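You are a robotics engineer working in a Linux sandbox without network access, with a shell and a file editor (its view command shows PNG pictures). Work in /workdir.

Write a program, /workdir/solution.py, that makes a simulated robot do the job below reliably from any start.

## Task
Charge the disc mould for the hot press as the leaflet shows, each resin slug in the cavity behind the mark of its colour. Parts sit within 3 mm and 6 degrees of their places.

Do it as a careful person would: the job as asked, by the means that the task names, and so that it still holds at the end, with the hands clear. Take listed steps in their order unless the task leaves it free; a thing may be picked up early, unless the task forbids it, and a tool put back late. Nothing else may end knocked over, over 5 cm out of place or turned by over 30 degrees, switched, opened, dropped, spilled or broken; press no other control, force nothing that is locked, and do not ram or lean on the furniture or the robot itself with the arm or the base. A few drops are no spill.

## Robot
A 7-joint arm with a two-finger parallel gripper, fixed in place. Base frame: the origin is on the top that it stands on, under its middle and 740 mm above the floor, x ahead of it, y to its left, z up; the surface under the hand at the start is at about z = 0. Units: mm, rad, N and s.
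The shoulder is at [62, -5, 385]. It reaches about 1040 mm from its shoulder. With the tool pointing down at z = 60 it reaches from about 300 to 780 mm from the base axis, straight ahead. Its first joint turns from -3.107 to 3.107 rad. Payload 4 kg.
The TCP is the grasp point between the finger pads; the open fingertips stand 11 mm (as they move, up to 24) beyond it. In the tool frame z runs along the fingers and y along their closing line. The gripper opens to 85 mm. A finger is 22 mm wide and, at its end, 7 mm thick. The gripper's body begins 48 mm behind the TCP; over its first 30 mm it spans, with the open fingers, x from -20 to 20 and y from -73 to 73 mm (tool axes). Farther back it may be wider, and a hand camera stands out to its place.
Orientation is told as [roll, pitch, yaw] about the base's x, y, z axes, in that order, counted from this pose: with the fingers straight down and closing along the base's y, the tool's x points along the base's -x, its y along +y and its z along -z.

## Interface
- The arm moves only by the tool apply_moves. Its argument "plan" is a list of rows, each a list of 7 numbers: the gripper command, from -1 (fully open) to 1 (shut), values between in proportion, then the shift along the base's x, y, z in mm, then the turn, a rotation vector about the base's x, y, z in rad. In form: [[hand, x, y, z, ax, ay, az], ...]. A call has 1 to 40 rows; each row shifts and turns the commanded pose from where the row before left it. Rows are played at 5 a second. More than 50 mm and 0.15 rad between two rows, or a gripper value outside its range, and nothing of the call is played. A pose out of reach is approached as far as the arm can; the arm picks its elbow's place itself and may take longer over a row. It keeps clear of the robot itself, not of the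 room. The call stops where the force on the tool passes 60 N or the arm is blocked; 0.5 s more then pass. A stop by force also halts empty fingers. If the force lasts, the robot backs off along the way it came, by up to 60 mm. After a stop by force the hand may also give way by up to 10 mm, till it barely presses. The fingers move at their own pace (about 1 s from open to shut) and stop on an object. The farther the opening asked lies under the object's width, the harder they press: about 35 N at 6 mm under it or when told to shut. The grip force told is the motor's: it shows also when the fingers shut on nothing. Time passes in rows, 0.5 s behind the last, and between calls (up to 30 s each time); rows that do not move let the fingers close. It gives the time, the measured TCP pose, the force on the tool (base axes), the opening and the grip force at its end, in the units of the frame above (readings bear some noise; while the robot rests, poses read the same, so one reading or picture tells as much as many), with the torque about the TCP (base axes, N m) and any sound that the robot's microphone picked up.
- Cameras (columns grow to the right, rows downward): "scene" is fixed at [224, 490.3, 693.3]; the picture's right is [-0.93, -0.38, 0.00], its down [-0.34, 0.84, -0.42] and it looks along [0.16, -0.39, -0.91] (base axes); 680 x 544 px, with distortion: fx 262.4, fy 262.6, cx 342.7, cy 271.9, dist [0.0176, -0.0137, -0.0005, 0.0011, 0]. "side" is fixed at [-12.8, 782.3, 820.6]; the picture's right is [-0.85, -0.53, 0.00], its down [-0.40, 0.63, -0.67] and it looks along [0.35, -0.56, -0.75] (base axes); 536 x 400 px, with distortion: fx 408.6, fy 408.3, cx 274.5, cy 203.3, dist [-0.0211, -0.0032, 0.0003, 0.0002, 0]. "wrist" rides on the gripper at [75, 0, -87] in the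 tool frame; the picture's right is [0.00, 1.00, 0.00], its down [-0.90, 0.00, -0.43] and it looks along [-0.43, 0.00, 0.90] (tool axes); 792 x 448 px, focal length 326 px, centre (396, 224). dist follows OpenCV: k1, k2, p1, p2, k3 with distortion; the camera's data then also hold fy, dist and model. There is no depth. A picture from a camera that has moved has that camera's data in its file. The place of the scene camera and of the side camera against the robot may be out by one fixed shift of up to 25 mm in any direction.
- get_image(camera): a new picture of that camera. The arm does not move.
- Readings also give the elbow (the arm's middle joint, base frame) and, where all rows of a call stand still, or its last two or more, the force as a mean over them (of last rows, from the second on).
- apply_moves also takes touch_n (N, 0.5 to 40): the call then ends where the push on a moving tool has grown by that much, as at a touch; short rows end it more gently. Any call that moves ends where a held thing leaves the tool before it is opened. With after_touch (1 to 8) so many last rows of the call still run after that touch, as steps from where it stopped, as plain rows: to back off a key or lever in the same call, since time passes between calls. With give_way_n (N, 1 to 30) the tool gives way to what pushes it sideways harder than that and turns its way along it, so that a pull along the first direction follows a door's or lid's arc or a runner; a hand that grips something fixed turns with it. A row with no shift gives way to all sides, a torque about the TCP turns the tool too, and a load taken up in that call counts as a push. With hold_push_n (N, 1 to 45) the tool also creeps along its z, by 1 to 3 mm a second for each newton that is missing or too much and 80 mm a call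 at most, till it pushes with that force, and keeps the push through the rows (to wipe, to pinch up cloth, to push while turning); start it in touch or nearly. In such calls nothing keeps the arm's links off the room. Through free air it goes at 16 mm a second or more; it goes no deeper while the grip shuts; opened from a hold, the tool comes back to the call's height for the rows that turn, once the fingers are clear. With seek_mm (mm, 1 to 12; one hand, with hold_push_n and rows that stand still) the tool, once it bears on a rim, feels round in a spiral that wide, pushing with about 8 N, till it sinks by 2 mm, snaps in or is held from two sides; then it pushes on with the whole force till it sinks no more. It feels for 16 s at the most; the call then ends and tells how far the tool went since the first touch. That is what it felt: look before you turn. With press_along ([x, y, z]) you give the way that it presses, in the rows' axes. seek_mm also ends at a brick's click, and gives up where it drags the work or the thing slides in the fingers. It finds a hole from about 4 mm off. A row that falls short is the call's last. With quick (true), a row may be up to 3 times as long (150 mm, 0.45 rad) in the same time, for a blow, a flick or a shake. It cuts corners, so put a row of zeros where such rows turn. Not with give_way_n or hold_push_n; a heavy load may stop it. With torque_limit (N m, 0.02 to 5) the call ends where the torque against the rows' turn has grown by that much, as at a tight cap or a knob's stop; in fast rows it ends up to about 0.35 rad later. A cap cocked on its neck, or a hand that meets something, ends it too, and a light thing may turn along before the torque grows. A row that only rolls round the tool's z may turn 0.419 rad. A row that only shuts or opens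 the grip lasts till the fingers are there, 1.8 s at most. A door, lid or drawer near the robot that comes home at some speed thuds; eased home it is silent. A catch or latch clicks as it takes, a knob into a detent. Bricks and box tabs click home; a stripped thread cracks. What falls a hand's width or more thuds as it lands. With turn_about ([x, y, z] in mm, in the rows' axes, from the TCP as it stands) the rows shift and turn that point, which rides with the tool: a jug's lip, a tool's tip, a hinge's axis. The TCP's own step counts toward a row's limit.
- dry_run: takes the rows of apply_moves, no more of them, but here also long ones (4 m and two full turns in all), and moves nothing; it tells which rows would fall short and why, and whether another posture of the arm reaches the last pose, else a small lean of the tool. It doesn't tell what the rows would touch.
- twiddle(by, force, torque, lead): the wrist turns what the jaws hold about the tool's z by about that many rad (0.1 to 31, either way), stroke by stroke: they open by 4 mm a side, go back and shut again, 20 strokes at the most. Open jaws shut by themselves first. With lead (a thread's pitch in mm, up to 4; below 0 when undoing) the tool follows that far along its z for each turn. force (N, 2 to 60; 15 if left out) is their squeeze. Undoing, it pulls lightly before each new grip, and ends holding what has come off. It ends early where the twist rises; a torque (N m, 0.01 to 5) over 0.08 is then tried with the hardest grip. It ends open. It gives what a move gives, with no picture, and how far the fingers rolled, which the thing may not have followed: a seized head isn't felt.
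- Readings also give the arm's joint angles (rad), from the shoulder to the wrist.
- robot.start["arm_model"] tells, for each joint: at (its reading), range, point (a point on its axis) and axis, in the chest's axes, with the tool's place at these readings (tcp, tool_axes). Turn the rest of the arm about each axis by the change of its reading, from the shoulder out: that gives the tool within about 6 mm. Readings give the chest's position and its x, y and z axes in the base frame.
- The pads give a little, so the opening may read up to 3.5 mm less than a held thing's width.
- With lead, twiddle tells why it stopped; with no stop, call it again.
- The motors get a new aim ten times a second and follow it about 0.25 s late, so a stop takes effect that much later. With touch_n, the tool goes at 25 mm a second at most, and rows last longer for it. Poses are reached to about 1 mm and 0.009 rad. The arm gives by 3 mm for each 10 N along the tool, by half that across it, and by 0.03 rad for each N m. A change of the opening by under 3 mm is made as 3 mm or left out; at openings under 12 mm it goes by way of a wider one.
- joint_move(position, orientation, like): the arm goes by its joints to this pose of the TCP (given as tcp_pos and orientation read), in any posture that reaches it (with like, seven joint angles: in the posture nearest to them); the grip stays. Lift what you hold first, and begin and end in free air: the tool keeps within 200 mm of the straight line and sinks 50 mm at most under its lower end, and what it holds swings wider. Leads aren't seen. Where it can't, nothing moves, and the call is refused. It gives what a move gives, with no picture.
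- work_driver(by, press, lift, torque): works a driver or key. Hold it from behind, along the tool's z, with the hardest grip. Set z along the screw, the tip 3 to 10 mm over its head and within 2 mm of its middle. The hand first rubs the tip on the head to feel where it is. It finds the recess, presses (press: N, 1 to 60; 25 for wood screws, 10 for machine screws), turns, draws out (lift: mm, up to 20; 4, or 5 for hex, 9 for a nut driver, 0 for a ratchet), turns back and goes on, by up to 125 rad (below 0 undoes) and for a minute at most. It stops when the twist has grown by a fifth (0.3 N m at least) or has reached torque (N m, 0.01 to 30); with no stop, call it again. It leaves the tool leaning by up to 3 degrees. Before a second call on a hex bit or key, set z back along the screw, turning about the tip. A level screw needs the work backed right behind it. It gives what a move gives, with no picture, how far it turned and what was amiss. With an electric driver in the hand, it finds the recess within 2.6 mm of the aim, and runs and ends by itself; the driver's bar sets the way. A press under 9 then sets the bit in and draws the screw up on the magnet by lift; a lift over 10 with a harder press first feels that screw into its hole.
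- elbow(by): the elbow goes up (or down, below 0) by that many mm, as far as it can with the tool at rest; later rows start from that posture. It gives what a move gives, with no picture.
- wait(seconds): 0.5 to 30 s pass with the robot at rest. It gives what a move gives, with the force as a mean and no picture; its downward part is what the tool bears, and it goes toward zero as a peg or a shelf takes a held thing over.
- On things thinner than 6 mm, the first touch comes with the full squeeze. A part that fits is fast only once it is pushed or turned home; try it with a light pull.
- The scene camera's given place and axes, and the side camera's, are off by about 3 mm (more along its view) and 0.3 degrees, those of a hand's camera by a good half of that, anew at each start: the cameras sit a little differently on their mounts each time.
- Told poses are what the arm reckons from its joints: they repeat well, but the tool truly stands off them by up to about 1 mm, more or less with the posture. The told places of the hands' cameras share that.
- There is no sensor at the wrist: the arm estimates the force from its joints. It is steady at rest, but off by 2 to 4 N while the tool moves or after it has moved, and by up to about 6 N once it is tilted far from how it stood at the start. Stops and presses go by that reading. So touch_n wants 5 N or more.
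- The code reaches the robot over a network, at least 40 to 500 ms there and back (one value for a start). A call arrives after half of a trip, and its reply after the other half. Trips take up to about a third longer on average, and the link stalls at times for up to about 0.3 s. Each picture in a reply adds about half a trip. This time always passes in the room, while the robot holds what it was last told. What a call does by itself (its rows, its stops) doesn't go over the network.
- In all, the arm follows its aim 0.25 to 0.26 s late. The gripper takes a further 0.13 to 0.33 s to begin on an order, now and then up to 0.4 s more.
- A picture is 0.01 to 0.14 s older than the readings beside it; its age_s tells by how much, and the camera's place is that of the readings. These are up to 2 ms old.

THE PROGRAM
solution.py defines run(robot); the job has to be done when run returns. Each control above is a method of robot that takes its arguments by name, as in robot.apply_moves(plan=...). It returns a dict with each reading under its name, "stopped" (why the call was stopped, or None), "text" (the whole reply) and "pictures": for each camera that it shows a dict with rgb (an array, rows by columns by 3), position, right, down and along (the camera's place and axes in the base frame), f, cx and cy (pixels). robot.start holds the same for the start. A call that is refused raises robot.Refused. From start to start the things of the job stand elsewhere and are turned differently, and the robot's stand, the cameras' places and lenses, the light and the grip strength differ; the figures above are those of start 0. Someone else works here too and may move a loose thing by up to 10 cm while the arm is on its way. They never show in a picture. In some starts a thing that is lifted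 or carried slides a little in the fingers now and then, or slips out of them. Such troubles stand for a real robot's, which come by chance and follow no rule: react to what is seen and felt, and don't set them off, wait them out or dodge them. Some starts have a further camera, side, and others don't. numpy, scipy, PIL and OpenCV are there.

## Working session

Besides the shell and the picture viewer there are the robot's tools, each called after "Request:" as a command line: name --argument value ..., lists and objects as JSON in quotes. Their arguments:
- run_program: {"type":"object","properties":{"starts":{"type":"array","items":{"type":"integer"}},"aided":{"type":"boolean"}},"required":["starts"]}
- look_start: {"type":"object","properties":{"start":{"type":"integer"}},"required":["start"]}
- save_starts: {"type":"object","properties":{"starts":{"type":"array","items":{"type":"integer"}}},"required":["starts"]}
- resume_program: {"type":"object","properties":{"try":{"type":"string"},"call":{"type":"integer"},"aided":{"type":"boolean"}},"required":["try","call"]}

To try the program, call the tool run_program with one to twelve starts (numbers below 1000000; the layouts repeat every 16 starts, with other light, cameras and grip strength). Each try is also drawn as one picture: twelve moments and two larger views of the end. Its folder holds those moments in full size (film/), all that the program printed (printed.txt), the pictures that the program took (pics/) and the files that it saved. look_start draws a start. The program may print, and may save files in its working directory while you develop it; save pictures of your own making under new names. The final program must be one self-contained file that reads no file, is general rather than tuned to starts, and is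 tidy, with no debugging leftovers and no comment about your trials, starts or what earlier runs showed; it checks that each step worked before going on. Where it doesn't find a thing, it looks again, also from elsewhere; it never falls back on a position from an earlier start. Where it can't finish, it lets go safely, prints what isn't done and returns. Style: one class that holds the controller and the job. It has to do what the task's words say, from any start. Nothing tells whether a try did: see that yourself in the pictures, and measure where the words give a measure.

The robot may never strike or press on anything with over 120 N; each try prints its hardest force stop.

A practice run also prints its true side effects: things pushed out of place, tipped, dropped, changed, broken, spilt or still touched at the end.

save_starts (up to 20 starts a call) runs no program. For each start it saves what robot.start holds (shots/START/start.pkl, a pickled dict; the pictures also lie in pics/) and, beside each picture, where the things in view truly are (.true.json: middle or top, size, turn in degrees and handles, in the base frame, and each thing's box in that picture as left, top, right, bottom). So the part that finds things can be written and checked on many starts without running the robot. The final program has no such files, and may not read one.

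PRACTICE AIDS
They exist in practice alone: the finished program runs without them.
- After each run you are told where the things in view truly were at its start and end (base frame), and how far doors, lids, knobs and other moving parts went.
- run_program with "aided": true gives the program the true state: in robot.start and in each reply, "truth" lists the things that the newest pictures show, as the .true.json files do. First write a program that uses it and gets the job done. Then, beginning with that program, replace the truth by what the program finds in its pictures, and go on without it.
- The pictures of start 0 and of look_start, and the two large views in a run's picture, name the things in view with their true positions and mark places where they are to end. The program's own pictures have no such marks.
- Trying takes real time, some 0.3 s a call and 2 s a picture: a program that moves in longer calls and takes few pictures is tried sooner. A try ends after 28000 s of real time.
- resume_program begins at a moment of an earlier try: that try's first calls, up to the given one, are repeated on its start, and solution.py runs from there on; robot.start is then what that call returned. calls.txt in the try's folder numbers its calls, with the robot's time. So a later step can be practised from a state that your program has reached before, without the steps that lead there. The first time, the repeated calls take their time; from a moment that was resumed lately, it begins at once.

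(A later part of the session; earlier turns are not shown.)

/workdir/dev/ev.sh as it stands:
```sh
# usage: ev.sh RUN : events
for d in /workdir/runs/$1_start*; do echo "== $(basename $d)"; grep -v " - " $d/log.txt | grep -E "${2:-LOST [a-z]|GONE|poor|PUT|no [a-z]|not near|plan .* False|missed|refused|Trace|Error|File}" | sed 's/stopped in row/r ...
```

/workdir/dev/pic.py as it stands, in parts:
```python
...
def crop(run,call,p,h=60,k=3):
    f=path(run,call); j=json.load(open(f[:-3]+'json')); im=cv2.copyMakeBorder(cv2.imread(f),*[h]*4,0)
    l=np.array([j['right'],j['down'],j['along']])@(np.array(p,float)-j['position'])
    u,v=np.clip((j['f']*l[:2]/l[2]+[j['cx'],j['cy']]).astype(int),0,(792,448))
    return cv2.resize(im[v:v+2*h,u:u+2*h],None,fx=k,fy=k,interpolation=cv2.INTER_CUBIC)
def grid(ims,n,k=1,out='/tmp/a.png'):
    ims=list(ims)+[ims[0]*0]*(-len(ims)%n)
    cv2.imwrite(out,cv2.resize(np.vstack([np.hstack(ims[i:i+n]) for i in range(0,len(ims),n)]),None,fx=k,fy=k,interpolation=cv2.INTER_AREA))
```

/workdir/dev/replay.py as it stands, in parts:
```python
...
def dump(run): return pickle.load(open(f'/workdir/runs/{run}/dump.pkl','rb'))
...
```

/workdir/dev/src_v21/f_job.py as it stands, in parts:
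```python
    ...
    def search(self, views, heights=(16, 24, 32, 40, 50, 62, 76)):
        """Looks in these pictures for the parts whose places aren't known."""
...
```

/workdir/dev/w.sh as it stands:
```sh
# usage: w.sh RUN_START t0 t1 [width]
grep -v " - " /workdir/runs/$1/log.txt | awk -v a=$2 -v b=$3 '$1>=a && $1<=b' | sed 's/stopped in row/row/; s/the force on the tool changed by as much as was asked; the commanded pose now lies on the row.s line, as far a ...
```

```bash
cd /workdir; sh dev/ev.sh 021 "FAKE|tamp|seated\?|located|not near|no [a-z]|drag|PUT|Trace" 170 90
```

```text
== 021_start20
  84.0 #40 located liner@[215.1 -121.9 21.8] y87.3 t1.7 | err [0.11 0.10 0.82] tilt 0
 132.5 #70 seated? liner@[329.5 151.1 20.8] y-89.7 t1.1 [-0.13 0.56 0.78 -0.001 -0.020 0.004] 0.94 [0.87 0.69 0.31]
 139.6 #76 located block@[301.8 -126.0 33.7] y87.3 t0.7 | err [-0.15 -0.045 0.73] tilt 0
 184.9 #105 seated? block@[329.4 151.0 34.4] y-90.0 t1.8 [-0.21 0.41 0.38 -0.003 0.032 -0.001] 0.92 [0.99 1.00 1.04]
 191.1 #111 located slug0@[308.2 397.6 16.0] y-0.0 t0.0 | err [-0.85 0.58 0.001] tilt 0
 219.2 #133 FAKE mouth drop 3.37
 229.3 #141 seated? slug0@[329.8 210.7 29.0] y-90.1 t0.0 [0.85 0.72 0.30] 0.91 0.31 0.30
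 236.1 #147 located slug1@[315.1 514.2 16.0] y0.0 t0.0 | err [-0.93 0.22 -0.002] tilt 0
 268.0 #172 FAKE mouth drop 4.41
 277.3 #180 seated? slug1@[330.0 170.3 29.0] y-90.0 t0.0 [0.27 0.28 0.30] 0.83 0.30 -0.14
 283.4 #186 located slug2@[308.2 331.7 16.0] y0.0 t0.0 | err [-0.81 0.66 0.002] tilt 0
 310.9 #208 FAKE mouth drop 4.47
 320.2 #216 seated? slug2@[329.8 130.2 29.0] y-90.0 t0.0 [0.26 0.58 0.37] 0.56 -0.030 -0.16
 328.4 #219 tamped [0.46 -0.054 11.3 0.003 -0.002 0.002]
 335.8 #226 seated? slug2@[329.8 130.2 29.0] y-89.9 t0.0 [0.32 0.53 0.40] 0.98 0.29 0.25
 341.9 #232 located slug3@[308.1 463.5 16.0] y-0.1 t0.0 | err [-0.90 0.55 -0.001] tilt 0
 373.6 #253 located slug3@[431.2 12.8 8.00] y-0.0 t0.0 | err [0.15 -0.22 -0.000] tilt 0
 379.5 #259 located slug3@[431.0 13.1 8.00] y0.0 t0.0 | err [0.022 0.10 0.000] tilt 0
 403.4 #273 drag True [-30.3 17.5 0.000] [0.035 371.2 40.2 -0.000 0.000 1.05] [-0.52 -0.80 -0.14 0.000 0.000 0.001] [-0.90 0.30 -0.80]
 405.8 #274 dragged [-26.3 16.1 -0.14 -0.003 -0.011 0.000] [3.20 -3.40 11.8]
 414.4 #281 located slug3@[403.3 30.9 8.00] y-0.0 t0.0 | err [-0.66 0.89 0.000] tilt 0
 454.8 #310 seated? slug3@[329.9 90.2 29.0] y-89.9 t0.0 [0.29 0.40 0.70] 0.99 0.32 0.24
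 462.1 #316 located punch0@[380.3 463.6 23.0] y0.1 t0.0 | err [-0.69 0.56 -0.001] tilt 0
 492.7 #341 FAKE mouth drop 5.64
 502.4 #349 seated? punch0@[329.5 211.6 51.5] y-89.9 t0.1 [0.57 0.85 -0.52 -0.001 -0.000 0.000] 0.26 [0.58 0.59 0.61]
 514.0 #352 tamped [-0.50 -0.36 11.3 0.005 -0.006 0.000]
 521.9 #359 seated? punch0@[329.8 211.4 51.2] y-89.9 t0.0 [0.98 0.78 -0.84 0.001 0.000 0.000] 0.27 [0.58 0.59 0.61]
 521.9 #359 not near punch LOST
 574.1 #390 located punch LOST
 574.1 #390 not near punch LOST
 628.4 #421 located punch LOST
 628.4 #421 not near punch LOST
 681.5 #452 located punch0@[296.9 91.8 35.0] y168.3 t82.8 | err [-37.1 -121.2 -22.0] tilt 51
 690.4 #458 located punch LOST
 690.4 #458 not near punch LOST
 743.4 #489 located punch0@[290.0 129.3 35.0] y-179.7 t81.4 | err [-44.0 -83.7 -22.0] tilt 51
 752.0 #495 located punch LOST
 752.0 #495 not near punch LOST
 806.4 #526 located punch LOST
 806.4 #526 not near punch LOST
 859.4 #557 located punch0@[288.8 95.1 35.0] y176.0 t83.2 | err [-45.2 -117.9 -22.0] tilt 51
 867.5 #563 located punch LOST
 867.5 #563 not near punch LOST
 919.4 #594 located punch LOST
 919.4 #594 not near punch LOST
 972.7 #625 located punch0@[296.8 92.6 35.0] y167.3 t83.1 | err [-37.2 -120.4 -22.0] tilt 51
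 992.9 #641 drag False [-51.5 47.5 0.000] [0.41 356.5 63.7 0.000 0.35 1.05] [-0.13 0.049 -8.40 0.003 -0.001 0.001] [0.50 1.30 -1.10]
1002.6 #648 located punch LOST
1002.6 #648 not near punch LOST
1055.8 #679 located punch0@[297.1 93.5 35.0] y168.1 t82.8 | err [-36.9 -119.5 -22.0] tilt 51
1076.7 #695 drag False [-52.1 46.7 0.000] [0.41 357.0 63.8 0.000 0.35 1.05] [0.44 -0.47 -8.48 0.001 -0.001 -0.001] [0.30 0.40 0.10]
1085.8 #702 located punch1@[380.3 397.6 23.0] y-0.0 t0.0 | err [-0.67 0.61 0.001] tilt 0
1109.0 #722 located punch1@[293.7 514.3 23.0] y-0.0 t0.0 | err [-0.29 0.26 -0.003] tilt 0
1116.0 #728 located punch1@[293.7 513.9 23.0] y0.0 t0.0 | err [-0.28 -0.14 -0.003] tilt 0
1153.2 #757 FAKE mouth drop 5.41
1162.5 #765 seated? punch1@[329.8 170.3 49.0] y-89.8 t0.1 [0.48 -0.80 -2.99 -0.000 0.002 -0.000] 0.30 [0.71 0.73 0.77]
1172.8 #768 tamped [1.38 0.51 11.6 0.002 0.001 0.000]
1180.6 #775 seated? punch1@[329.7 171.2 51.2] y-89.8 t0.1 [0.59 -0.042 -0.76 0.001 0.000 0.000] 0.23 [0.72 0.74 0.77]
1180.6 #775 not near punch LOST
1233.5 #806 located punch LOST
1233.5 #806 not near punch LOST
1286.2 #837 located punch LOST
1286.2 #837 not near punch LOST
1339.0 #868 located punch LOST
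1339.0 #868 not near punch LOST
1391.3 #899 located punch LOST
1391.3 #899 not near punch LOST
1443.7 #930 located punch LOST
1443.7 #930 not near punch LOST
1496.0 #961 located punch LOST
1496.0 #961 not near punch LOST
1547.7 #992 located punch LOST
1547.7 #992 not near punch LOST
1601.2 #1023 located punch LOST
1601.2 #1023 not near punch LOST
1654.3 #1054 located punch LOST
1654.3 #1054 not near punch LOST
1706.3 #1085 located punch LOST
1706.3 #1085 not near punch LOST
1763.6 #1116 seated? punch1@[329.8 170.4 48.9] y-89.8 t0.1 [0.51 -0.69 -3.08 -0.002 0.001 -0.000] 0.30 [0.72 0.74 0.77]
1775.2 #1119 tamped [0.81 -0.049 11.6 0.000 -0.000 0.006]
1782.4 #1126 seated? punch1@[328.5 170.1 49.8] y-89.9 t0.1 [-0.54 -0.89 -2.23 0.001 0.002 -0.000] 0.16 [0.72 0.72 0.75]
1782.4 #1126 not near punch LOST
1838.4 #1157 seated? punch1@[329.4 170.1 49.7] y-89.8 t0.2 [-0.020 -0.98 -2.35 0.003 0.001 -0.000] 0.23 [0.73 0.75 0.77]
1849.4 #1160 tamped [1.82 0.78 11.4 0.004 -0.006 -0.001]
1856.9 #1167 seated? punch1@[329.1 171.1 48.7] y-89.8 t0.1 [-0.22 -0.042 -3.27 -0.001 0.002 -0.000] 0.30 [0.72 0.72 0.76]
1870.2 #1173 located punch2@[549.5 570.4 15.0] y-0.0 t0.0 | err [0.48 0.38 -0.000] tilt 0
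1902.3 #1193 located punch LOST
1902.3 #1193 not near punch LOST
1959.0 #1224 seated? punch2@[329.6 131.3 51.6] y-89.8 t0.0 [0.18 0.085 -0.41 0.001 0.000 -0.000] 0.20 [0.30 0.47 0.36]
== 021_start23
  83.4 #40 located liner@[188.5 -113.1 21.4] y81.6 t1.8 | err [0.51 -0.067 0.42] tilt 0
 130.2 #70 seated? liner@[280.0 200.0 20.4] y-90.0 t1.1 [0.16 -0.13 0.43 -0.000 -0.020 -0.000] 0.96 [0.93 0.75 0.32]
 137.9 #76 located block@[274.7 -125.7 33.3] y81.6 t0.5 | err [-0.30 0.33 0.34] tilt 0
 187.3 #108 seated? block@[279.3 200.6 34.5] y-90.0 t1.1 [-0.64 0.52 0.50 -0.001 0.019 -0.001] 0.92 [1.02 1.03 1.08]
 195.1 #114 located slug0@[258.5 447.1 16.0] y0.0 t0.0 | err [-0.45 0.059 -0.002] tilt 0
 228.4 #143 seated? slug0@[279.4 260.4 29.0] y-90.1 t0.0 [0.88 0.75 0.27] 0.94 0.55 0.26
 234.4 #149 located slug1@[258.4 579.0 16.0] y0.0 t0.0 | err [-0.58 -0.007 -0.004] tilt 0
 262.8 #171 FAKE mouth drop 5.63
 271.0 #179 seated? slug1@[280.5 220.3 29.0] y-90.0 t0.0 [0.30 0.30 0.32] 0.99 0.23 0.21
 276.4 #185 located slug2@[258.5 381.1 16.0] y0.0 t0.0 | err [-0.54 0.15 -0.001] tilt 0
 309.1 #214 seated? slug2@[280.6 180.3 29.0] y-89.9 t0.0 [0.32 0.53 0.39] 0.99 0.47 0.27
 314.9 #220 located slug3@[258.3 513.2 16.0] y-0.2 t0.0 | err [-0.71 0.20 -0.003] tilt 0
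 338.8 #238 no room
 338.8 #238 PUT BACK slug3@[280.5 140.2 64.9] y5.5 t2.6
 360.6 #249 located slug3@[258.4 513.0 16.0] y0.1 t0.0 | err [-0.60 -0.027 -0.003] tilt 0
 397.1 #278 seated? slug3@[280.7 140.1 29.0] y-89.9 t0.0 [0.28 0.39 0.67] 0.99 0.42 0.39
 403.1 #284 located punch0@[330.8 447.5 23.0] y0.0 t0.0 | err [-0.24 0.45 -0.001] tilt 0
 438.0 #313 seated? punch0@[281.0 259.9 53.2] y-90.0 t0.6 [0.37 -0.49 1.22 0.008 0.006 -0.000] 0.79 [0.87 0.89 0.93]
 444.0 #319 located punch1@[330.5 513.2 23.0] y-0.0 t0.0 | err [-0.49 0.17 -0.002] tilt 0
 475.1 #347 FAKE mouth drop 2.76
 483.8 #355 seated? punch1@[278.8 220.6 50.3] y-90.1 t0.0 [-0.76 0.040 -1.70 0.001 0.000 0.000] 0.24 [0.68 0.71 0.75]
 493.0 #361 located punch LOST
 493.0 #361 not near punch LOST
 549.0 #392 seated? punch1@[279.5 221.0 50.8] y-90.0 t0.1 [0.13 0.26 -1.16 0.002 0.001 0.000] 0.26 [0.68 0.70 0.74]
 559.8 #395 tamped [-0.097 -0.70 7.76 -0.000 -0.003 -0.002]
 566.7 #402 seated? punch1@[279.3 220.3 51.4] y-90.0 t0.0 [-0.19 -0.31 -0.64 0.000 0.000 -0.000] 0.24 [0.64 0.65 0.69]
 566.7 #402 not near punch LOST
 622.7 #433 seated? punch1@[279.2 220.9 52.9] y-90.0 t0.1 [-0.20 0.34 0.84 0.001 0.001 0.000] 0.23 [0.64 0.65 0.68]
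 630.2 #439 located punch LOST
 630.2 #439 not near punch LOST
 686.8 #470 seated? punch1@[279.7 220.7 51.2] y-90.1 t0.1 [0.21 0.051 -0.85 -0.001 0.001 0.000] 0.19 [0.66 0.68 0.70]
 698.3 #473 tamped [-0.15 -0.52 7.56 0.007 -0.006 0.003]
 704.9 #480 seated? punch1@[279.2 220.6 52.4] y-90.0 t0.0 [-0.35 0.045 0.36 0.000 0.000 0.000] 0.20 [0.63 0.65 0.67]
 704.9 #480 not near punch LOST
 760.4 #511 seated? punch1@[280.1 221.1 51.8] y-90.1 t0.1 [0.69 0.33 -0.25 0.000 0.002 0.000] 0.24 [0.66 0.68 0.71]
 771.7 #514 tamped [0.20 -0.034 7.86 0.003 0.000 -0.001]
 778.4 #521 seated? punch1@[278.9 220.5 50.5] y-90.0 t0.1 [-0.70 0.038 -1.56 -0.001 0.001 0.000] 0.20 [0.64 0.65 0.68]
 787.6 #527 located punch LOST
 787.6 #527 not near punch LOST
 841.0 #558 seated? punch1@[279.8 220.9 51.9] y-90.0 t0.0 [0.37 0.31 -0.11 0.000 0.001 -0.000] 0.20 [0.65 0.66 0.69]
 852.3 #561 tamped [0.18 -0.084 7.46 0.004 -0.001 0.001]
 859.1 #568 seated? punch1@[279.2 220.8 52.4] y-90.0 t0.1 [-0.23 0.21 0.44 -0.001 0.001 0.000] 0.18 [0.63 0.65 0.68]
 866.5 #574 located punch LOST
 866.5 #574 not near punch LOST
 921.1 #605 seated? punch1@[279.4 220.5 50.9] y-90.0 t0.0 [-0.097 -0.042 -1.07 0.000 0.000 0.000] 0.23 [0.63 0.64 0.67]
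 932.3 #608 tamped [-0.55 -0.48 7.75 0.004 -0.004 0.002]
 939.3 #615 seated? punch1@[279.8 220.4 52.3] y-90.0 t0.1 [0.35 -0.069 0.29 -0.001 0.001 0.000] 0.23 [0.64 0.65 0.68]
 947.0 #621 located punch LOST
 947.0 #621 not near punch LOST
1002.8 #652 seated? punch1@[280.0 220.6 51.9] y-90.1 t0.1 [0.49 -0.031 -0.14 0.001 0.001 0.000] 0.23 [0.64 0.65 0.68]
1013.0 #659 located punch1@[248.8 288.2 35.0] y-176.7 t83.0 | err [-31.2 28.2 -17.0] tilt 0
1019.3 #665 located punch1@[248.5 184.5 35.0] y-179.3 t83.7 | err [-27.5 -35.5 -21.0] tilt 19
1026.8 #671 located punch1@[240.6 360.0 15.6] y-3.8 t13.2 | err [-39.4 100.0 -36.4] tilt 0
1034.1 #677 located punch LOST
1034.1 #677 not near punch LOST
1091.8 #708 seated? punch1@[279.7 220.6 52.1] y-90.0 t0.1 [0.38 0.032 0.073 -0.001 -0.000 0.000] 0.22 [0.65 0.66 0.68]
1098.8 #714 located punch LOST
1098.8 #714 not near punch LOST
1152.9 #745 seated? punch1@[279.2 220.6 51.9] y-90.0 t0.1 [-0.26 0.093 -0.12 -0.001 0.000 0.000] 0.23 [0.63 0.65 0.67]
1164.6 #748 tamped [-0.60 -0.13 7.95 0.001 0.001 0.002]
1171.1 #755 seated? punch1@[279.2 220.8 52.5] y-90.0 t0.1 [-0.29 0.10 0.49 -0.001 0.001 -0.000] 0.22 [0.64 0.66 0.68]
1180.3 #761 located punch LOST
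1180.3 #761 not near punch LOST
1234.2 #792 seated? punch1@[279.9 220.8 52.3] y-90.0 t0.1 [0.36 0.17 0.30 -0.002 0.001 0.000] 0.21 [0.63 0.64 0.67]
1246.5 #795 tamped [0.39 -0.11 7.85 -0.001 -0.004 -0.001]
1254.5 #802 seated? punch1@[279.5 221.0 50.3] y-90.0 t0.0 [-0.025 0.20 -1.67 0.000 0.001 0.000] 0.25 [0.65 0.66 0.69]
1261.6 #808 located punch1@[248.9 288.1 35.0] y-176.6 t82.9 | err [-31.1 28.1 -17.0] tilt 0
1270.2 #814 located punch2@[362.2 600.5 23.5] y-135.1 t8.1 | err [1.16 1.54 0.54] tilt 0
1319.9 #857 FAKE mouth drop 5.54
1353.2 #889 PUT BACK punch2@[279.5 180.8 100.7] y-157.4 t0.1
1373.5 #900 located punch2@[358.6 596.8 23.0] y0.1 t0.0 | err [-0.43 -0.18 -0.003] tilt 0
1459.3 #976 PUT BACK punch2@[279.4 181.9 101.0] y-14.2 t0.7
1479.6 #987 located punch2@[360.7 598.9 23.9] y-135.7 t6.9 | err [0.68 0.88 0.87] tilt 0
1516.5 #1016 seated? punch2@[279.4 180.4 50.5] y-90.0 t0.2 [-0.74 -0.67 -1.51 -0.003 -0.001 0.000] 0.82 [0.88 0.90 0.92]
1523.2 #1022 located punch3@[287.9 689.6 15.0] y0.0 t0.0 | err [-1.06 -0.38 0.000] tilt 0
1554.3 #1044 FAKE mouth drop 5.89
1567.7 #1052 seated? punch3@[280.8 140.5 50.6] y-89.7 t0.2 [0.20 0.26 -1.47 -0.002 0.001 -0.000] 0.30 [0.79 0.82 0.88]
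1578.5 #1055 tamped [0.68 0.26 6.24 0.001 0.002 0.001]
1585.3 #1062 seated? punch3@[280.9 140.8 50.8] y-89.7 t0.1 [0.37 0.31 -1.19 -0.001 0.001 -0.000] 0.30 [0.79 0.82 0.88]
1585.3 #1062 not near punch LOST
1640.5 #1093 seated? punch3@[280.0 141.1 50.2] y-89.7 t0.1 [-0.68 0.47 -1.85 -0.001 0.001 -0.000] 0.28 [0.80 0.83 0.88]
1651.2 #1096 tamped [0.41 0.023 6.24 0.003 -0.001 0.006]
1658.1 #1103 seated? punch3@[279.1 141.0 50.3] y-89.7 t0.1 [-0.98 0.44 -1.70 -0.001 0.001 0.000] 0.27 [0.80 0.83 0.89]
1658.1 #1103 not near punch LOST
1714.5 #1134 seated? punch3@[281.0 140.5 51.7] y-89.7 t0.1 [0.74 -0.047 -0.33 -0.001 0.002 -0.000] 0.28 [0.78 0.81 0.87]
1725.5 #1137 tamped [-0.002 0.19 6.54 0.001 0.002 -0.000]
1732.3 #1144 seated? punch3@[279.4 140.8 50.7] y-89.8 t0.1 [-0.49 0.29 -1.28 0.000 0.001 0.000] 0.24 [0.79 0.82 0.88]
1742.3 #1150 located punch LOST
1742.3 #1150 not near punch LOST
1798.9 #1181 seated? punch1@[280.3 221.4 53.7] y-89.9 t0.3 [0.32 0.072 1.63 0.004 -0.003 0.000] 0.77 [0.88 0.90 0.94]
```

```bash
cd /workdir; cat dev/pic.py dev/replay.py; ls runs/021_start20/pics | head -3; ls runs/021_start20/pics | wc -l
```

```text
import cv2,glob,json,numpy as np
def path(run,call):
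    calls=[l.split() for l in open(f'/workdir/runs/{run}/calls.txt')]
    k=sum(1 for c in calls if int(c[0])<=call and c[3]=='get_image')
    return sorted(glob.glob(f'/workdir/runs/{run}/pics/*_wrist.png'),key=lambda f:int(f.split('/')[-1].split('_')[0]))[k]
def pic(run,call): return cv2.imread(path(run,call))
def crop(run,call,p,h=60,k=3):
    f=path(run,call); j=json.load(open(f[:-3]+'json')); im=cv2.copyMakeBorder(cv2.imread(f),*[h]*4,0)
    l=np.array([j['right'],j['down'],j['along']])@(np.array(p,float)-j['position'])
    u,v=np.clip((j['f']*l[:2]/l[2]+[j['cx'],j['cy']]).astype(int),0,(792,448))
    return cv2.resize(im[v:v+2*h,u:u+2*h],None,fx=k,fy=k,interpolation=cv2.INTER_CUBIC)
def grid(ims,n,k=1,out='/tmp/a.png'):
    ims=list(ims)+[ims[0]*0]*(-len(ims)%n)
    cv2.imwrite(out,cv2.resize(np.vstack([np.hstack(ims[i:i+n]) for i in range(0,len(ims),n)]),None,fx=k,fy=k,interpolation=cv2.INTER_AREA))
import sys,pickle,time,glob,numpy as np,cv2
sys.path.insert(0,'/workdir/dev')
exec(open('/workdir/solution.py').read())
from pic import path,grid
M=MouldCharger
np.set_printoptions(precision=2,suppress=True,linewidth=200)
class R: start=dict(tcp_pos=[400,300,300],orientation=[0,0,3.1],arm_model=dict(point=[[62,-5,0]]),**{'chest position':[0,0,385]},grip_width=85)
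def dump(run): return pickle.load(open(f'/workdir/runs/{run}/dump.pkl','rb'))
def view_of(m,run,d):
    m.tool=d['tool']; T=d['told']
    pic=dict(rgb=cv2.imread(path(run,d['call']))[:,:,::-1],right=T[:3,0],down=T[:3,1],along=T[:3,2],position=T[:3,3],f=d['f'],cx=d['centre'][0],cy=d['centre'][1])
    v=m.make_view(pic,d['opening']); v.rgb=pic['rgb']; return v
def state(run,d):
    m=M(R); m.mount=d['mount']; m.marks=d['marks']; m.feasible=lambda legs:True; m.aim=d['tool']
    for t,p,s in zip(m.things,d['poses'],d['seated']): t.pose,t.seated=p,s
    m.held=None if d['held'] is None else m.parts[d['held']]; m.grasp=d['grasp']
    m.reply=dict(grip_width=d['opening'],clock=0)
    return m,view_of(m,run,d)
def at(run,call): return [d for d in dump(run) if d['call']==call][0]
def truth(d,part,place=None):
    c=[x for x in d['truth'] or [] if {'plate':'pressure'}.get(part.kind,part.kind) in x['name']]
    place=part.pose[:3,3] if place is None else place
    return min(c,key=lambda x:norm(x['centre']-place)) if c else None
def tilt(p): return np.degrees(np.arccos(np.clip(p[2,2],-1,1)))
def overlay(m,v,things,centre=None,h=70,k=3):
    im=cv2.resize(np.ascontiguousarray(v.rgb[:,:,::-1]),None,fx=k,fy=k,interpolation=cv2.INTER_CUBIC)
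    for t in things:
        for p in m.trace(t.pose,m.visible_edges(t,v),v)[1]: cv2.circle(im,(int(round((p[0]+.5)*k-.5)),int(round((p[1]+.5)*k-.5))),1,(255,0,255),-1)
    if centre is None: return im
    u=np.clip(m.project(v,np.array(centre,float)),0,(792,448)).astype(int)*k
    return cv2.copyMakeBorder(im,*[h*k]*4,0)[u[1]:u[1]+2*h*k,u[0]:u[0]+2*h*k]
000_scene.json
000_scene.png
000_side.json
1564
```

```bash
cd /workdir/dev; python - <<'E'
from replay import *
from pic import crop
ims=[]
for run,calls,p in (('021_start20',(346,349,356,359,762,765),None),('021_start23',(352,355,399,402,1049,1052),None)):
    D={d['call']:d for d in dump(run)}
    for c in calls:
        c=min(D,key=lambda k:abs(k-c)); d=D[c]
        x=[x for x in d['truth'] if 'punch' in x['name'] and 54<x['centre'][2]<70]
        print(run,c,[(x_['centre'],x_['tilt'],x_.get('turn')) for x_ in x])
        if x: ims.append(crop(run,c,x[-1]['centre'],55,3))
print(x)
grid(ims,4)
E
```

```text
021_start20 346 [([334.0, 213.0, 57.0], 51, None)]
021_start20 349 [([334.0, 213.0, 57.0], 51, None)]
021_start20 356 [([334.0, 213.0, 57.0], 51, None)]
021_start20 359 [([334.0, 213.0, 57.0], 51, None)]
021_start20 762 [([334.0, 213.0, 57.0], 51, None), ([326.0, 167.0, 57.0], 51, None)]
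021_start20 765 [([334.0, 213.0, 57.0], 51, None), ([326.0, 167.0, 57.0], 51, None)]
021_start23 352 [([276.0, 220.0, 56.0], 23, None)]
021_start23 355 [([276.0, 220.0, 56.0], 23, None)]
021_start23 399 [([276.0, 220.0, 56.0], 20, None)]
021_start23 402 [([276.0, 220.0, 56.0], 20, None)]
021_start23 1049 [([277.0, 141.0, 56.0], 19, None)]
021_start23 1052 [([277.0, 141.0, 56.0], 19, None)]
[{'name': 'mould punch', 'centre': [277.0, 141.0, 56.0], 'size': [34.0, 34.0, 30.0], 'yaw': 33.0, 'tilt': 19, 'foot_top_z': [34.0, 78.0]}]
```

View /tmp/a.png

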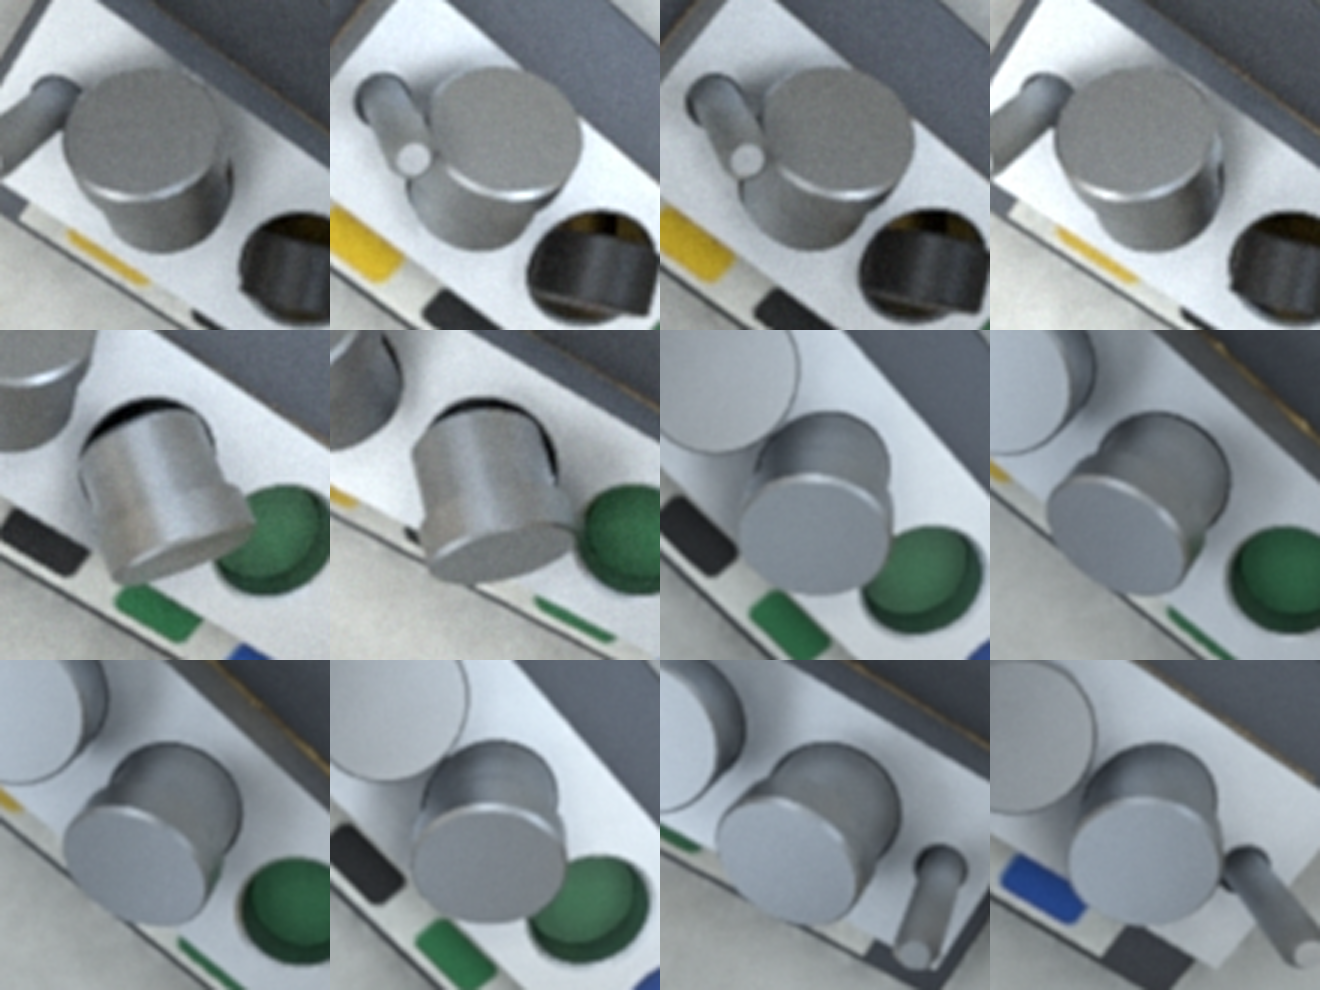

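```bash
cd /workdir/dev; python - <<'E'
from replay import *
for run,calls in (('021_start20',(180,216,226,346,762,1224)),):
    D={d['call']:d for d in dump(run)}
    for c in calls:
        c=min(D,key=lambda k:abs(k-c)); d=D[c]
        print(run,c,[(x['name'][:6],x['centre'],x['tilt']) for x in d['truth'] if 'slug' in x['name'] and x['centre'][1]<250])
E
sh /workdir/dev/w.sh 021_start20 250 460 150 | grep -v "in hand\|align\|mould\|approach"; sh /workdir/dev/w.sh 021_start23 1290 1500 160 | grep -v "mould\|approach"
```

```text
021_start20 180 [('yellow', [330.0, 210.0, 29.0], 0), ('black ', [331.0, 170.0, 50.0], 65)]
021_start20 216 [('yellow', [330.0, 210.0, 29.0], 0), ('black ', [330.0, 170.0, 50.0], 66), ('green ', [330.0, 129.0, 48.0], 21)]
021_start20 226 [('yellow', [330.0, 210.0, 29.0], 0), ('black ', [330.0, 170.0, 50.0], 66), ('green ', [330.0, 129.0, 29.0], 0)]
021_start20 346 [('yellow', [330.0, 209.0, 29.0], 0), ('black ', [329.0, 170.0, 50.0], 66), ('green ', [330.0, 130.0, 29.0], 0), ('blue r', [330.0, 90.0, 29.0], 0)]
021_start20 762 [('yellow', [330.0, 210.0, 29.0], 0), ('black ', [330.0, 171.0, 29.0], 0), ('green ', [330.0, 130.0, 29.0], 0), ('blue r', [330.0, 90.0, 29.0], 0)]
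021_start20 1224 [('yellow', [330.0, 210.0, 29.0], 0), ('black ', [330.0, 170.0, 29.0], 0), ('green ', [330.0, 130.0, 29.0], 0), ('blue r', [330.0, 90.0, 29.0], 0)]
 268.0 #172 FAKE mouth drop 4.41
 268.0 #172 LOST slug1@[334.7 172.6 67.5] y-33.4 t0.1 0.000
 277.3 #180 seated? slug1@[330.0 170.3 29.0] y-90.0 t0.0 [0.27 0.28 0.30] 0.83 0.30 -0.14
 283.4 #186 located slug2@[308.2 331.7 16.0] y0.0 t0.0 | err [-0.81 0.66 0.002] tilt 0
 283.4 #187 plan slug True 2.31 T[0.000 0.000 22.3] tilt -0 [0.93 414.2 38.3 0.000 -0.000 -0.13] [0.45 299.8 51.3 0.000 0.000 -0.070]
 295.9 #197 gripped 28.8 21.9 [-0.54 0.042 -0.19 0.001 0.001 0.003] [0.000 0.90 0.000]
 310.9 #208 FAKE mouth drop 4.47
 310.9 #208 LOST slug2@[334.6 133.6 63.0] y-24.5 t0.3 0.000
 320.2 #216 seated? slug2@[329.8 130.2 29.0] y-90.0 t0.0 [0.26 0.58 0.37] 0.56 -0.030 -0.16
 320.2 #216 searched [slug2@[331.5 130.9 55.0] y-0.0 t0.0 slug3@[308.1 464.1 16.0] y0.0 t0.0 punch0@[380.4 463.3 23.0] y-0.0 t0.0 punch1@[381.1 398.0 
 328.4 #219 stopped row 13: TOUCH [330.3 130.1 84.5] [0.30 0.90 0.000]
 328.4 #219 tamped [0.46 -0.054 11.3 0.003 -0.002 0.002]
 335.8 #226 seated? slug2@[329.8 130.2 29.0] y-89.9 t0.0 [0.32 0.53 0.40] 0.98 0.29 0.25
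 341.9 #232 located slug3@[308.1 463.5 16.0] y-0.1 t0.0 | err [-0.90 0.55 -0.001] tilt 0
 341.9 #233 plan slug True 2.79 T[0.000 0.000 22.3] tilt -0 [1.08 525.7 38.3 -0.000 0.000 0.032] [0.32 284.4 51.3 0.000 0.000 1.27]
 354.2 #243 gripped 28.8 21.4 [-0.37 0.36 0.21 -0.000 -0.005 -0.001] [1.00 0.80 -1.10]
 362.4 #245 stopped row 27: the held thing left the tool [408.9 91.1 137.5] [-0.40 0.90 -1.40]
 362.4 #245 LOST slug3@[409.4 90.8 115.0] y27.7 t0.3 0.000
 373.6 #253 searched [slug3@[431.2 12.8 8.00] y-0.0 t0.0 punch0@[380.7 463.3 23.0] y-0.8 t0.0 punch1@[380.6 397.6 23.0] y-1.8 t0.0 punch2@[549.6 570.8
 373.6 #253 located slug3@[431.2 12.8 8.00] y-0.0 t0.0 | err [0.15 -0.22 -0.000] tilt 0
 379.5 #259 located slug3@[431.0 13.1 8.00] y0.0 t0.0 | err [0.022 0.10 0.000] tilt 0
 379.5 #260 plan slug True 4.57 T[2.74 0.000 23.5] tilt 8 [0.14 310.7 31.5 -0.019 -0.14 -0.14] [0.16 274.5 52.5 0.14 -0.019 1.43]
 379.5 #261 plan slug True 4.30 T[-2.74 0.000 23.5] tilt -8 [-0.025 363.7 31.5 0.12 0.073 -1.02] [0.45 311.2 52.5 -0.11 0.088 0.88]
 379.5 #262 plan slug True 4.44 T[-2.74 0.000 23.5] tilt -8 [-0.090 349.3 31.5 0.13 0.048 -1.22] [0.45 311.2 52.5 -0.11 0.088 0.88]
 379.5 #263 plan slug True 7.21 T[-5.80 0.000 24.2] tilt -16 [0.22 374.8 32.2 -0.25 0.13 1.07] [0.50 356.7 53.2 -0.15 0.23 0.57]
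 379.5 #264 plan slug True 9.47 T[-2.74 0.000 23.5] tilt -8 [0.25 335.8 31.5 -0.037 -0.13 2.88] [0.45 311.2 52.5 -0.11 0.088 0.88]
 379.5 #265 plan slug True 4.96 T[0.000 0.000 22.3] tilt -0 [0.22 344.0 30.3 -0.000 0.000 -0.22] [0.32 284.4 51.3 0.000 0.000 1.27]
 379.5 #266 plan slug True 4.43 T[-2.74 0.000 23.5] tilt -8 [-0.100 314.4 31.5 0.13 0.049 -1.21] [0.45 311.2 52.5 -0.11 0.088 0.88]
 379.5 #267 plan slug True 5.07 T[-2.74 0.000 23.5] tilt -8 [0.22 267.6 31.5 -0.14 0.031 1.35] [0.45 311.2 52.5 -0.11 0.088 0.88]
 379.5 #268 plan slug True 6.41 T[-5.80 0.000 24.2] tilt -16 [0.34 272.5 32.2 -0.18 0.21 0.70] [0.50 356.7 53.2 -0.15 0.23 0.57]
 403.4 #273 stopped row 7: TOUCH [430.5 12.3 40.1] [-0.90 0.30 -0.80]
 403.4 #273 drag True [-30.3 17.5 0.000] [0.035 371.2 40.2 -0.000 0.000 1.05] [-0.52 -0.80 -0.14 0.000 0.000 0.001] [-0.90 0.30 -0.80]
 405.8 #274 dragged [-26.3 16.1 -0.14 -0.003 -0.011 0.000] [3.20 -3.40 11.8]
 414.4 #281 located slug3@[403.3 30.9 8.00] y-0.0 t0.0 | err [-0.66 0.89 0.000] tilt 0
 414.4 #282 plan slug True 4.26 T[-2.74 0.000 23.5] tilt -8 [-0.019 369.1 31.5 0.11 0.080 -0.96] [0.45 311.2 52.5 -0.11 0.088 0.88]
 429.0 #292 gripped 28.3 21.6 [-0.38 -0.16 -0.19 -0.001 -0.001 -0.002] [-0.80 0.000 -1.60]
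 443.4 #301 lowered 21.7 [-0.47 0.25 21.4 -0.007 -0.002 -0.001] [-1.30 0.70 0.10] [0.060 -0.25 0.26]
 454.8 #310 seated? slug3@[329.9 90.2 29.0] y-89.9 t0.0 [0.29 0.40 0.70] 0.99 0.32 0.24
1290.2 #829 in hand punch2@[358.7 181.1 137.5] y-142.0 t6.9 [-0.20 0.18 -1.02 -0.000 -0.050 -0.000] 0.64 | err [-0.32 0.074 0.45] tilt 8
1290.2 #829 align [-82.2 -0.13 -66.5 -0.000 -0.12 -0.26] [0.10 0.40 -4.00]
1293.2 #832 in hand punch2@[279.6 180.5 70.6] y-157.3 t0.1 [-0.16 0.068 -0.000 -0.000 -0.000 -0.000] 0.72 | err [-0.45 0.50 0.55] tilt 4
1293.2 #832 align [-0.066 0.23 0.47 0.000 0.002 -0.000] [-0.10 -0.10 -3.60]
1295.4 #834 stopped row 3: TOUCH [277.2 179.8 91.3] [-0.40 1.60 -3.00]
1295.4 #834 lowered 0.000 [-0.034 -1.53 15.2 0.003 -0.003 -0.002] [-0.40 1.60 -3.00] [-0.13 -0.010 -0.13]
1300.4 #839 in hand punch2@[359.3 180.0 137.2] y-157.5 t0.3 [-0.014 0.041 -0.000 -0.000 0.000 -0.000] 0.64 | err [0.26 -0.042 1.15] tilt 3
1300.4 #839 align [-79.9 1.23 -66.1 -0.004 0.003 -0.000] [-0.80 1.10 -4.60]
1303.7 #842 in hand punch2@[279.8 181.1 71.5] y-157.4 t0.2 [0.15 -0.18 0.000 -0.000 -0.000 -0.000] 0.72 | err [-0.22 0.11 1.46] tilt 4
1303.7 #842 align [-0.083 -0.15 -0.44 0.003 -0.000 -0.000] [0.60 -0.60 -4.40]
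1305.9 #844 stopped row 3: TOUCH [277.8 179.3 89.2] [0.50 -2.20 -3.00]
1305.9 #844 lowered 0.000 [0.38 -2.15 13.1 0.001 -0.001 -0.005] [0.50 -2.20 -3.00] [0.25 0.18 -0.060]
1307.1 #845 stopped row 3: TOUCH [277.5 179.0 88.8] [1.00 -0.20 -2.90]
1307.1 #845 lowered 0.000 [0.083 -2.45 12.7 0.011 -0.003 -0.003] [1.00 -0.20 -2.90] [0.060 0.26 0.000]
1312.3 #850 in hand punch2@[359.4 180.2 137.3] y-157.5 t0.2 [0.11 -0.004 0.000 -0.000 -0.000 -0.000] 0.65 | err [0.40 0.25 1.27] tilt 4
1312.3 #850 align [-79.9 0.72 -66.3 0.003 0.001 -0.000] [0.90 0.80 -4.50]
1315.4 #853 in hand punch2@[279.6 180.3 71.1] y-157.5 t0.2 [-0.25 -0.018 -0.000 -0.000 -0.000 -0.000] 0.73 | err [-0.43 0.29 1.14] tilt 4
1315.4 #853 align [0.063 0.56 -0.13 0.003 0.001 -0.000] [0.70 -1.50 -2.80]
1319.9 #857 FAKE mouth drop 5.54
1319.9 #857 lowered 0.000 [5.04 -3.26 17.8 0.004 -0.003 0.001] [0.50 2.60 0.50] [0.030 0.10 -0.11]
1324.7 #862 in hand punch2@[360.4 180.6 133.4] y-157.3 t3.0 [-0.43 0.35 4.99 -0.000 0.050 -0.000] 0.53 | err [1.39 1.59 3.36] tilt 6
1324.7 #862 align [-79.4 0.22 -62.3 -0.015 0.050 -0.000] [-2.30 0.80 -3.60]
1327.9 #865 in hand punch2@[279.3 180.9 72.0] y-157.3 t0.4 [-0.12 -0.025 -0.50 -0.000 0.000 -0.000] 0.61 | err [1.32 0.95 2.98] tilt 5
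1327.9 #865 align [0.29 -0.27 -0.97 -0.006 0.001 -0.000] [1.70 0.40 -3.90]
1330.2 #867 stopped row 3: TOUCH [277.3 182.1 95.6] [1.10 -0.30 -3.40]
1330.2 #867 lowered 0.000 [-1.39 0.17 15.0 0.005 0.002 -0.002] [1.10 -0.30 -3.40] [0.080 0.31 0.000]
1335.2 #872 in hand punch2@[359.6 180.2 136.0] y-157.4 t0.2 [-0.26 0.050 1.00 -0.000 0.000 -0.000] 0.47 | err [1.64 1.20 1.98] tilt 5
1335.2 #872 align [-80.0 0.68 -65.0 -0.000 0.004 -0.000] [2.10 0.70 -2.90]
1338.3 #875 in hand punch2@[279.9 180.3 71.5] y-157.4 t0.2 [0.017 0.022 0.000 -0.000 0.000 -0.000] 0.54 | err [0.92 1.27 2.48] tilt 5
1338.3 #875 align [0.029 0.27 -0.46 0.004 -0.001 0.000] [0.10 -1.30 -3.60]
1340.6 #877 stopped row 3: TOUCH [279.3 180.9 93.7] [-0.20 -0.80 -4.20]
1340.6 #877 lowered 0.000 [0.071 -1.37 12.1 -0.004 0.001 -0.000] [-0.20 -0.80 -4.20] [0.11 0.020 -0.16]
1345.6 #882 in hand punch2@[360.2 180.6 137.3] y-157.3 t0.3 [-0.098 -0.068 -0.000 -0.000 -0.000 -0.000] 0.45 | err [1.16 0.61 2.27] tilt 5
1345.6 #882 align [-80.3 0.12 -66.3 -0.003 0.004 -0.000] [2.30 0.90 -3.40]
1349.0 #885 in hand punch2@[279.9 180.1 71.7] y-157.3 t0.3 [-0.12 0.12 -0.000 -0.000 0.000 0.000] 0.56 | err [0.88 1.07 2.67] tilt 5
1349.0 #885 align [0.17 0.43 -0.65 -0.003 0.004 -0.000] [1.20 -0.10 -2.80]
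1351.3 #887 stopped row 3: TOUCH [279.6 183.5 95.5] [-0.50 0.30 -2.60]
1351.3 #887 lowered 0.000 [0.23 1.37 13.9 0.005 0.001 0.000] [-0.50 0.30 -2.60] [-0.020 -0.070 -0.070]
1353.2 #889 PUT BACK punch2@[279.5 180.8 100.7] y-157.4 t0.1
1364.0 #891 stopped row 25: TOUCH [359.1 597.6 55.3] [0.20 0.30 -2.10]
1364.0 #891 set down punch2@[361.1 599.0 25.7] y-136.8 t5.8 [1.08 -0.36 7.37 0.002 0.003 -0.000]
1373.5 #900 located punch2@[358.6 596.8 23.0] y0.1 t0.0 | err [-0.43 -0.18 -0.003] tilt 0
1373.5 #901 plan punch True 1.51 T[0.000 0.000 25.3] tilt -0 [1.11 667.4 48.3 -0.000 -0.000 -0.12] [0.69 284.6 77.4 -0.000 0.000 0.051]
1385.2 #911 gripped 33.2 22.0 [-0.15 -0.12 0.26 0.003 -0.002 0.001] [-0.80 1.30 1.20]
1393.8 #915 in hand punch2@[360.2 180.8 137.1] y-14.3 t2.4 [0.22 -0.053 -1.01 -0.000 0.050 0.000] 0.73 | err [0.16 -0.23 1.11] tilt 1
1393.8 #915 align [-79.8 0.57 -66.1 -0.026 0.032 -0.000] [2.10 -0.60 -2.80]
1397.1 #918 in hand punch2@[279.3 180.7 71.1] y-14.4 t0.5 [-0.068 -0.12 0.000 0.000 -0.000 -0.000] 0.79 | err [0.30 0.71 1.12] tilt 2
1397.1 #918 align [0.60 0.25 -0.11 -0.005 0.006 -0.000] [1.60 -0.20 -3.30]
1399.5 #920 stopped row 4: TOUCH [280.0 180.2 91.3] [0.50 0.90 -4.60]
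1399.5 #920 lowered 0.000 [-0.50 -1.15 14.7 0.005 0.002 0.002] [0.50 0.90 -4.60] [-0.18 0.20 -0.050]
1404.5 #925 in hand punch2@[209.8 181.0 137.2] y-14.3 t0.3 [-0.003 0.097 0.000 0.000 -0.000 -0.000] 0.87 | err [-0.19 -0.026 1.23] tilt 3
1404.5 #925 align [69.5 -0.17 -66.2 0.001 -0.004 0.000] [2.70 0.70 -5.00]
1407.6 #928 in hand punch2@[279.4 180.6 71.3] y-14.4 t0.2 [-0.073 0.14 -0.000 -0.000 -0.000 0.000] 0.78 | err [0.36 -0.35 0.33] tilt 3
1407.6 #928 align [0.49 0.24 -0.31 0.000 0.004 -0.000] [0.40 1.20 -3.20]
1409.9 #930 stopped row 3: TOUCH [279.7 181.4 91.3] [1.00 -0.30 -1.10]
1409.9 #930 lowered 0.000 [-0.69 -0.24 14.7 0.007 -0.003 0.004] [1.00 -0.30 -1.10] [0.19 0.42 -0.16]
1414.9 #935 in hand punch2@[210.0 180.5 136.8] y-14.3 t0.1 [0.084 0.009 0.50 0.000 -0.000 -0.000] 0.87 | err [-0.016 -0.53 0.83] tilt 3
1414.9 #935 align [69.7 0.31 -65.8 0.001 -0.001 0.000] [2.20 1.30 -1.10]
1418.3 #938 in hand punch2@[279.8 181.1 71.3] y-14.3 t0.1 [-0.24 -0.10 -0.000 -0.000 -0.000 0.000] 0.78 | err [-0.16 0.084 0.34] tilt 3
1418.3 #938 align [-0.016 -0.068 -0.32 0.001 -0.001 0.000] [1.50 0.20 -3.50]
1420.6 #940 stopped row 3: TOUCH [282.3 181.4 91.6] [1.20 -1.20 -1.40]
1420.6 #940 lowered 0.000 [1.62 -0.43 14.5 0.006 -0.001 0.002] [1.20 -1.20 -1.40] [0.14 0.39 -0.10]
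1425.6 #945 in hand punch2@[209.8 181.1 137.7] y-14.2 t0.2 [-0.35 -0.10 -0.000 -0.000 -0.000 0.000] 0.86 | err [-0.25 0.14 0.66] tilt 3
1425.6 #945 align [69.7 -0.39 -66.6 -0.000 -0.003 0.000] [1.00 0.50 -2.20]
1429.6 #948 in hand punch2@[278.7 181.7 71.3] y-14.2 t0.2 [0.29 0.030 0.000 -0.000 -0.000 0.000] 0.83 | err [-0.31 0.71 0.34] tilt 3
1429.6 #948 align [1.04 -0.63 -0.32 -0.000 -0.003 0.000] [0.60 0.80 -3.50]
1431.9 #951 in hand punch2@[279.8 180.8 71.0] y-14.1 t0.4 [-0.15 0.23 -0.000 -0.000 -0.000 0.000] 0.76 | err [-0.19 -0.19 0.049] tilt 3
1431.9 #951 align [0.025 -0.21 -0.029 0.005 0.005 -0.000] [2.70 -0.50 -2.60]
1434.2 #953 stopped row 3: TOUCH [280.0 181.7 90.8] [0.40 -0.40 -1.80]
1434.2 #953 lowered 0.000 [-0.63 -0.092 13.7 0.007 0.003 -0.001] [0.40 -0.40 -1.80] [0.13 0.21 0.11]
1439.4 #958 in hand punch2@[209.8 181.3 137.3] y-14.1 t0.1 [0.16 -0.28 0.000 0.000 -0.000 -0.000] 0.87 | err [-0.21 0.32 0.34] tilt 3
1439.4 #958 align [69.8 -0.37 -66.3 0.001 -0.002 0.000] [0.20 0.30 -2.90]
1442.7 #961 in hand punch2@[279.8 181.2 71.4] y-14.2 t0.1 [-0.33 0.090 -0.000 0.000 -0.000 -0.000] 0.81 | err [-0.20 0.23 0.36] tilt 3
1442.7 #961 align [-0.28 -0.48 -0.34 0.001 -0.002 0.000] [1.00 2.60 -2.80]
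1445.1 #963 stopped row 4: TOUCH [281.4 179.6 90.1] [1.20 1.20 -2.70]
1445.1 #963 lowered 0.000 [0.68 -2.22 13.0 0.006 0.001 -0.000] [1.20 1.20 -2.70] [-0.20 0.19 0.000]
1446.3 #964 stopped row 4: TOUCH [281.8 179.1 89.6] [1.80 0.20 0.000]
1446.3 #964 lowered 0.000 [1.08 -2.72 12.5 0.012 0.002 -0.000] [1.80 0.20 0.000] [-0.090 0.30 -0.030]
1451.5 #969 in hand punch2@[210.8 180.8 137.7] y-14.3 t0.2 [0.094 0.035 0.000 -0.000 -0.000 0.000] 0.86 | err [-0.22 -0.16 0.65] tilt 3
1451.5 #969 align [68.7 -0.047 -66.6 0.002 0.002 -0.000] [1.20 0.60 -3.50]
1454.7 #972 in hand punch2@[279.8 180.5 70.7] y-14.3 t0.2 [0.13 0.039 -0.000 -0.000 -0.000 0.000] 0.77 | err [-0.18 -0.52 -0.25] tilt 3
1454.7 #972 align [0.026 0.29 0.27 0.003 0.003 -0.000] [2.30 0.30 -5.70]
1457.0 #974 stopped row 3: TOUCH [280.7 182.7 89.9] [-0.10 -0.30 -3.60]
1457.0 #974 lowered 0.000 [-0.026 0.91 12.8 0.008 0.006 0.001] [-0.10 -0.30 -3.60] [0.050 0.21 -0.030]
1459.3 #976 PUT BACK punch2@[279.4 181.9 101.0] y-14.2 t0.7
1470.1 #978 set down punch2@[359.7 597.8 23.1] y-0.2 t2.7 [0.65 0.48 -0.14 -0.001 -0.001 -0.004]
1479.6 #987 located punch2@[360.7 598.9 23.9] y-135.7 t6.9 | err [0.68 0.88 0.87] tilt 0
1479.6 #988 plan punch True 1.63 T[-2.13 0.000 25.2] tilt -8 [1.10 675.2 49.1 0.005 0.019 -0.27] [0.70 329.7 77.2 -0.014 0.14 0.097]
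1491.0 #998 gripped 33.6 21.5 [-0.066 0.033 -0.036 0.002 0.002 -0.003] [-0.30 2.00 0.10]
1498.9 #1002 in hand punch2@[185.2 181.7 137.6] y-137.8 t4.5 [-0.16 -0.080 -0.99 -0.000 0.000 0.000] 0.86 | err [-0.77 -0.30 -1.36] tilt 7
1498.9 #1002 align [93.7 -1.94 -66.5 0.060 -0.051 0.000] [2.20 0.40 -4.30]
```

```bash
cd /workdir; python - <<'E'
import glob,re
for f in sorted(glob.glob('runs/*/log.txt')):
    L=open(f).read().split('\n'); g=None
    for i,l in enumerate(L):
        if ' gripped ' in l: g=float(l.split()[0])
        m=re.search(r'#\d+ LOST (\S+)@\[(.*?)\]',l)
        if m and not any('FAKE' in x for x in L[max(0,i-4):i]):
            print(f[5:-8], m.group(1), m.group(2), 'dt %.1f'%(float(l.split()[0])-g), 'left' if 'left the tool' in L[i-1] else '')
E
grep -h "seated? slug" runs/01[5-9]*/log.txt runs/02*/log.txt | awk '{print $(NF-2)}' | sort -n | tr '\n' ' '
```

```text
010_start32 liner 219.2 -97.1 76.9 dt 1.2 left
010_start32 liner 218.5 -98.2 39.3 dt 59.9 left
010_start32 liner 276.1 -140.1 109.0 dt 3.4 left
010_start33 punch3 94.5 441.3 100.6 dt 1.7 left
010_start34 liner 339.6 152.0 100.7 dt 32.0 left
010_start34 liner 359.5 194.7 19.8 dt 0.0 
010_start34 liner 331.7 198.8 152.9 dt 9.5 left
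010_start34 punch3 477.6 442.5 112.9 dt 4.7 left
012_start34 block 295.2 -83.6 106.1 dt 1.6 left
012_start34 plate 399.2 206.6 119.9 dt 23.0 left
014_start33 slug3 258.5 513.9 101.7 dt 2.0 left
014_start36 punch1 382.2 397.6 85.7 dt 1.7 left
014_start36 punch2 496.0 498.9 244.8 dt 20.1 left
015_start52 slug2 331.5 131.0 55.0 dt 0.0 
015_start52 slug2 331.6 130.9 55.0 dt 0.0 
015_start59 liner 257.2 -199.6 34.4 dt 0.0 
016_start58 liner 202.9 -117.3 80.9 dt 1.4 left
017_start56 liner 195.5 219.3 104.7 dt 2.6 left
017_start56 liner 262.8 194.8 170.8 dt 7.0 left
021_start20 slug3 409.4 90.8 115.0 dt 8.2 left
021_start20 punch1 380.6 397.2 108.8 dt 2.3 left
021_start20 punch2 548.2 569.7 91.8 dt 1.9 left
021_start20 punch3 310.2 572.7 77.3 dt 1.6 left
021_start20 punch3 308.6 589.3 100.3 dt 1.7 left
[0.27 [0.27 [0.28 [0.29 [0.29 [0.30 [0.30 [0.31 [0.31 [0.86 [0.87 [0.89 0.56 0.83 0.91 0.91 0.94 0.98 0.99 0.99 0.99 0.99 0.99 0.99 0.99 
```

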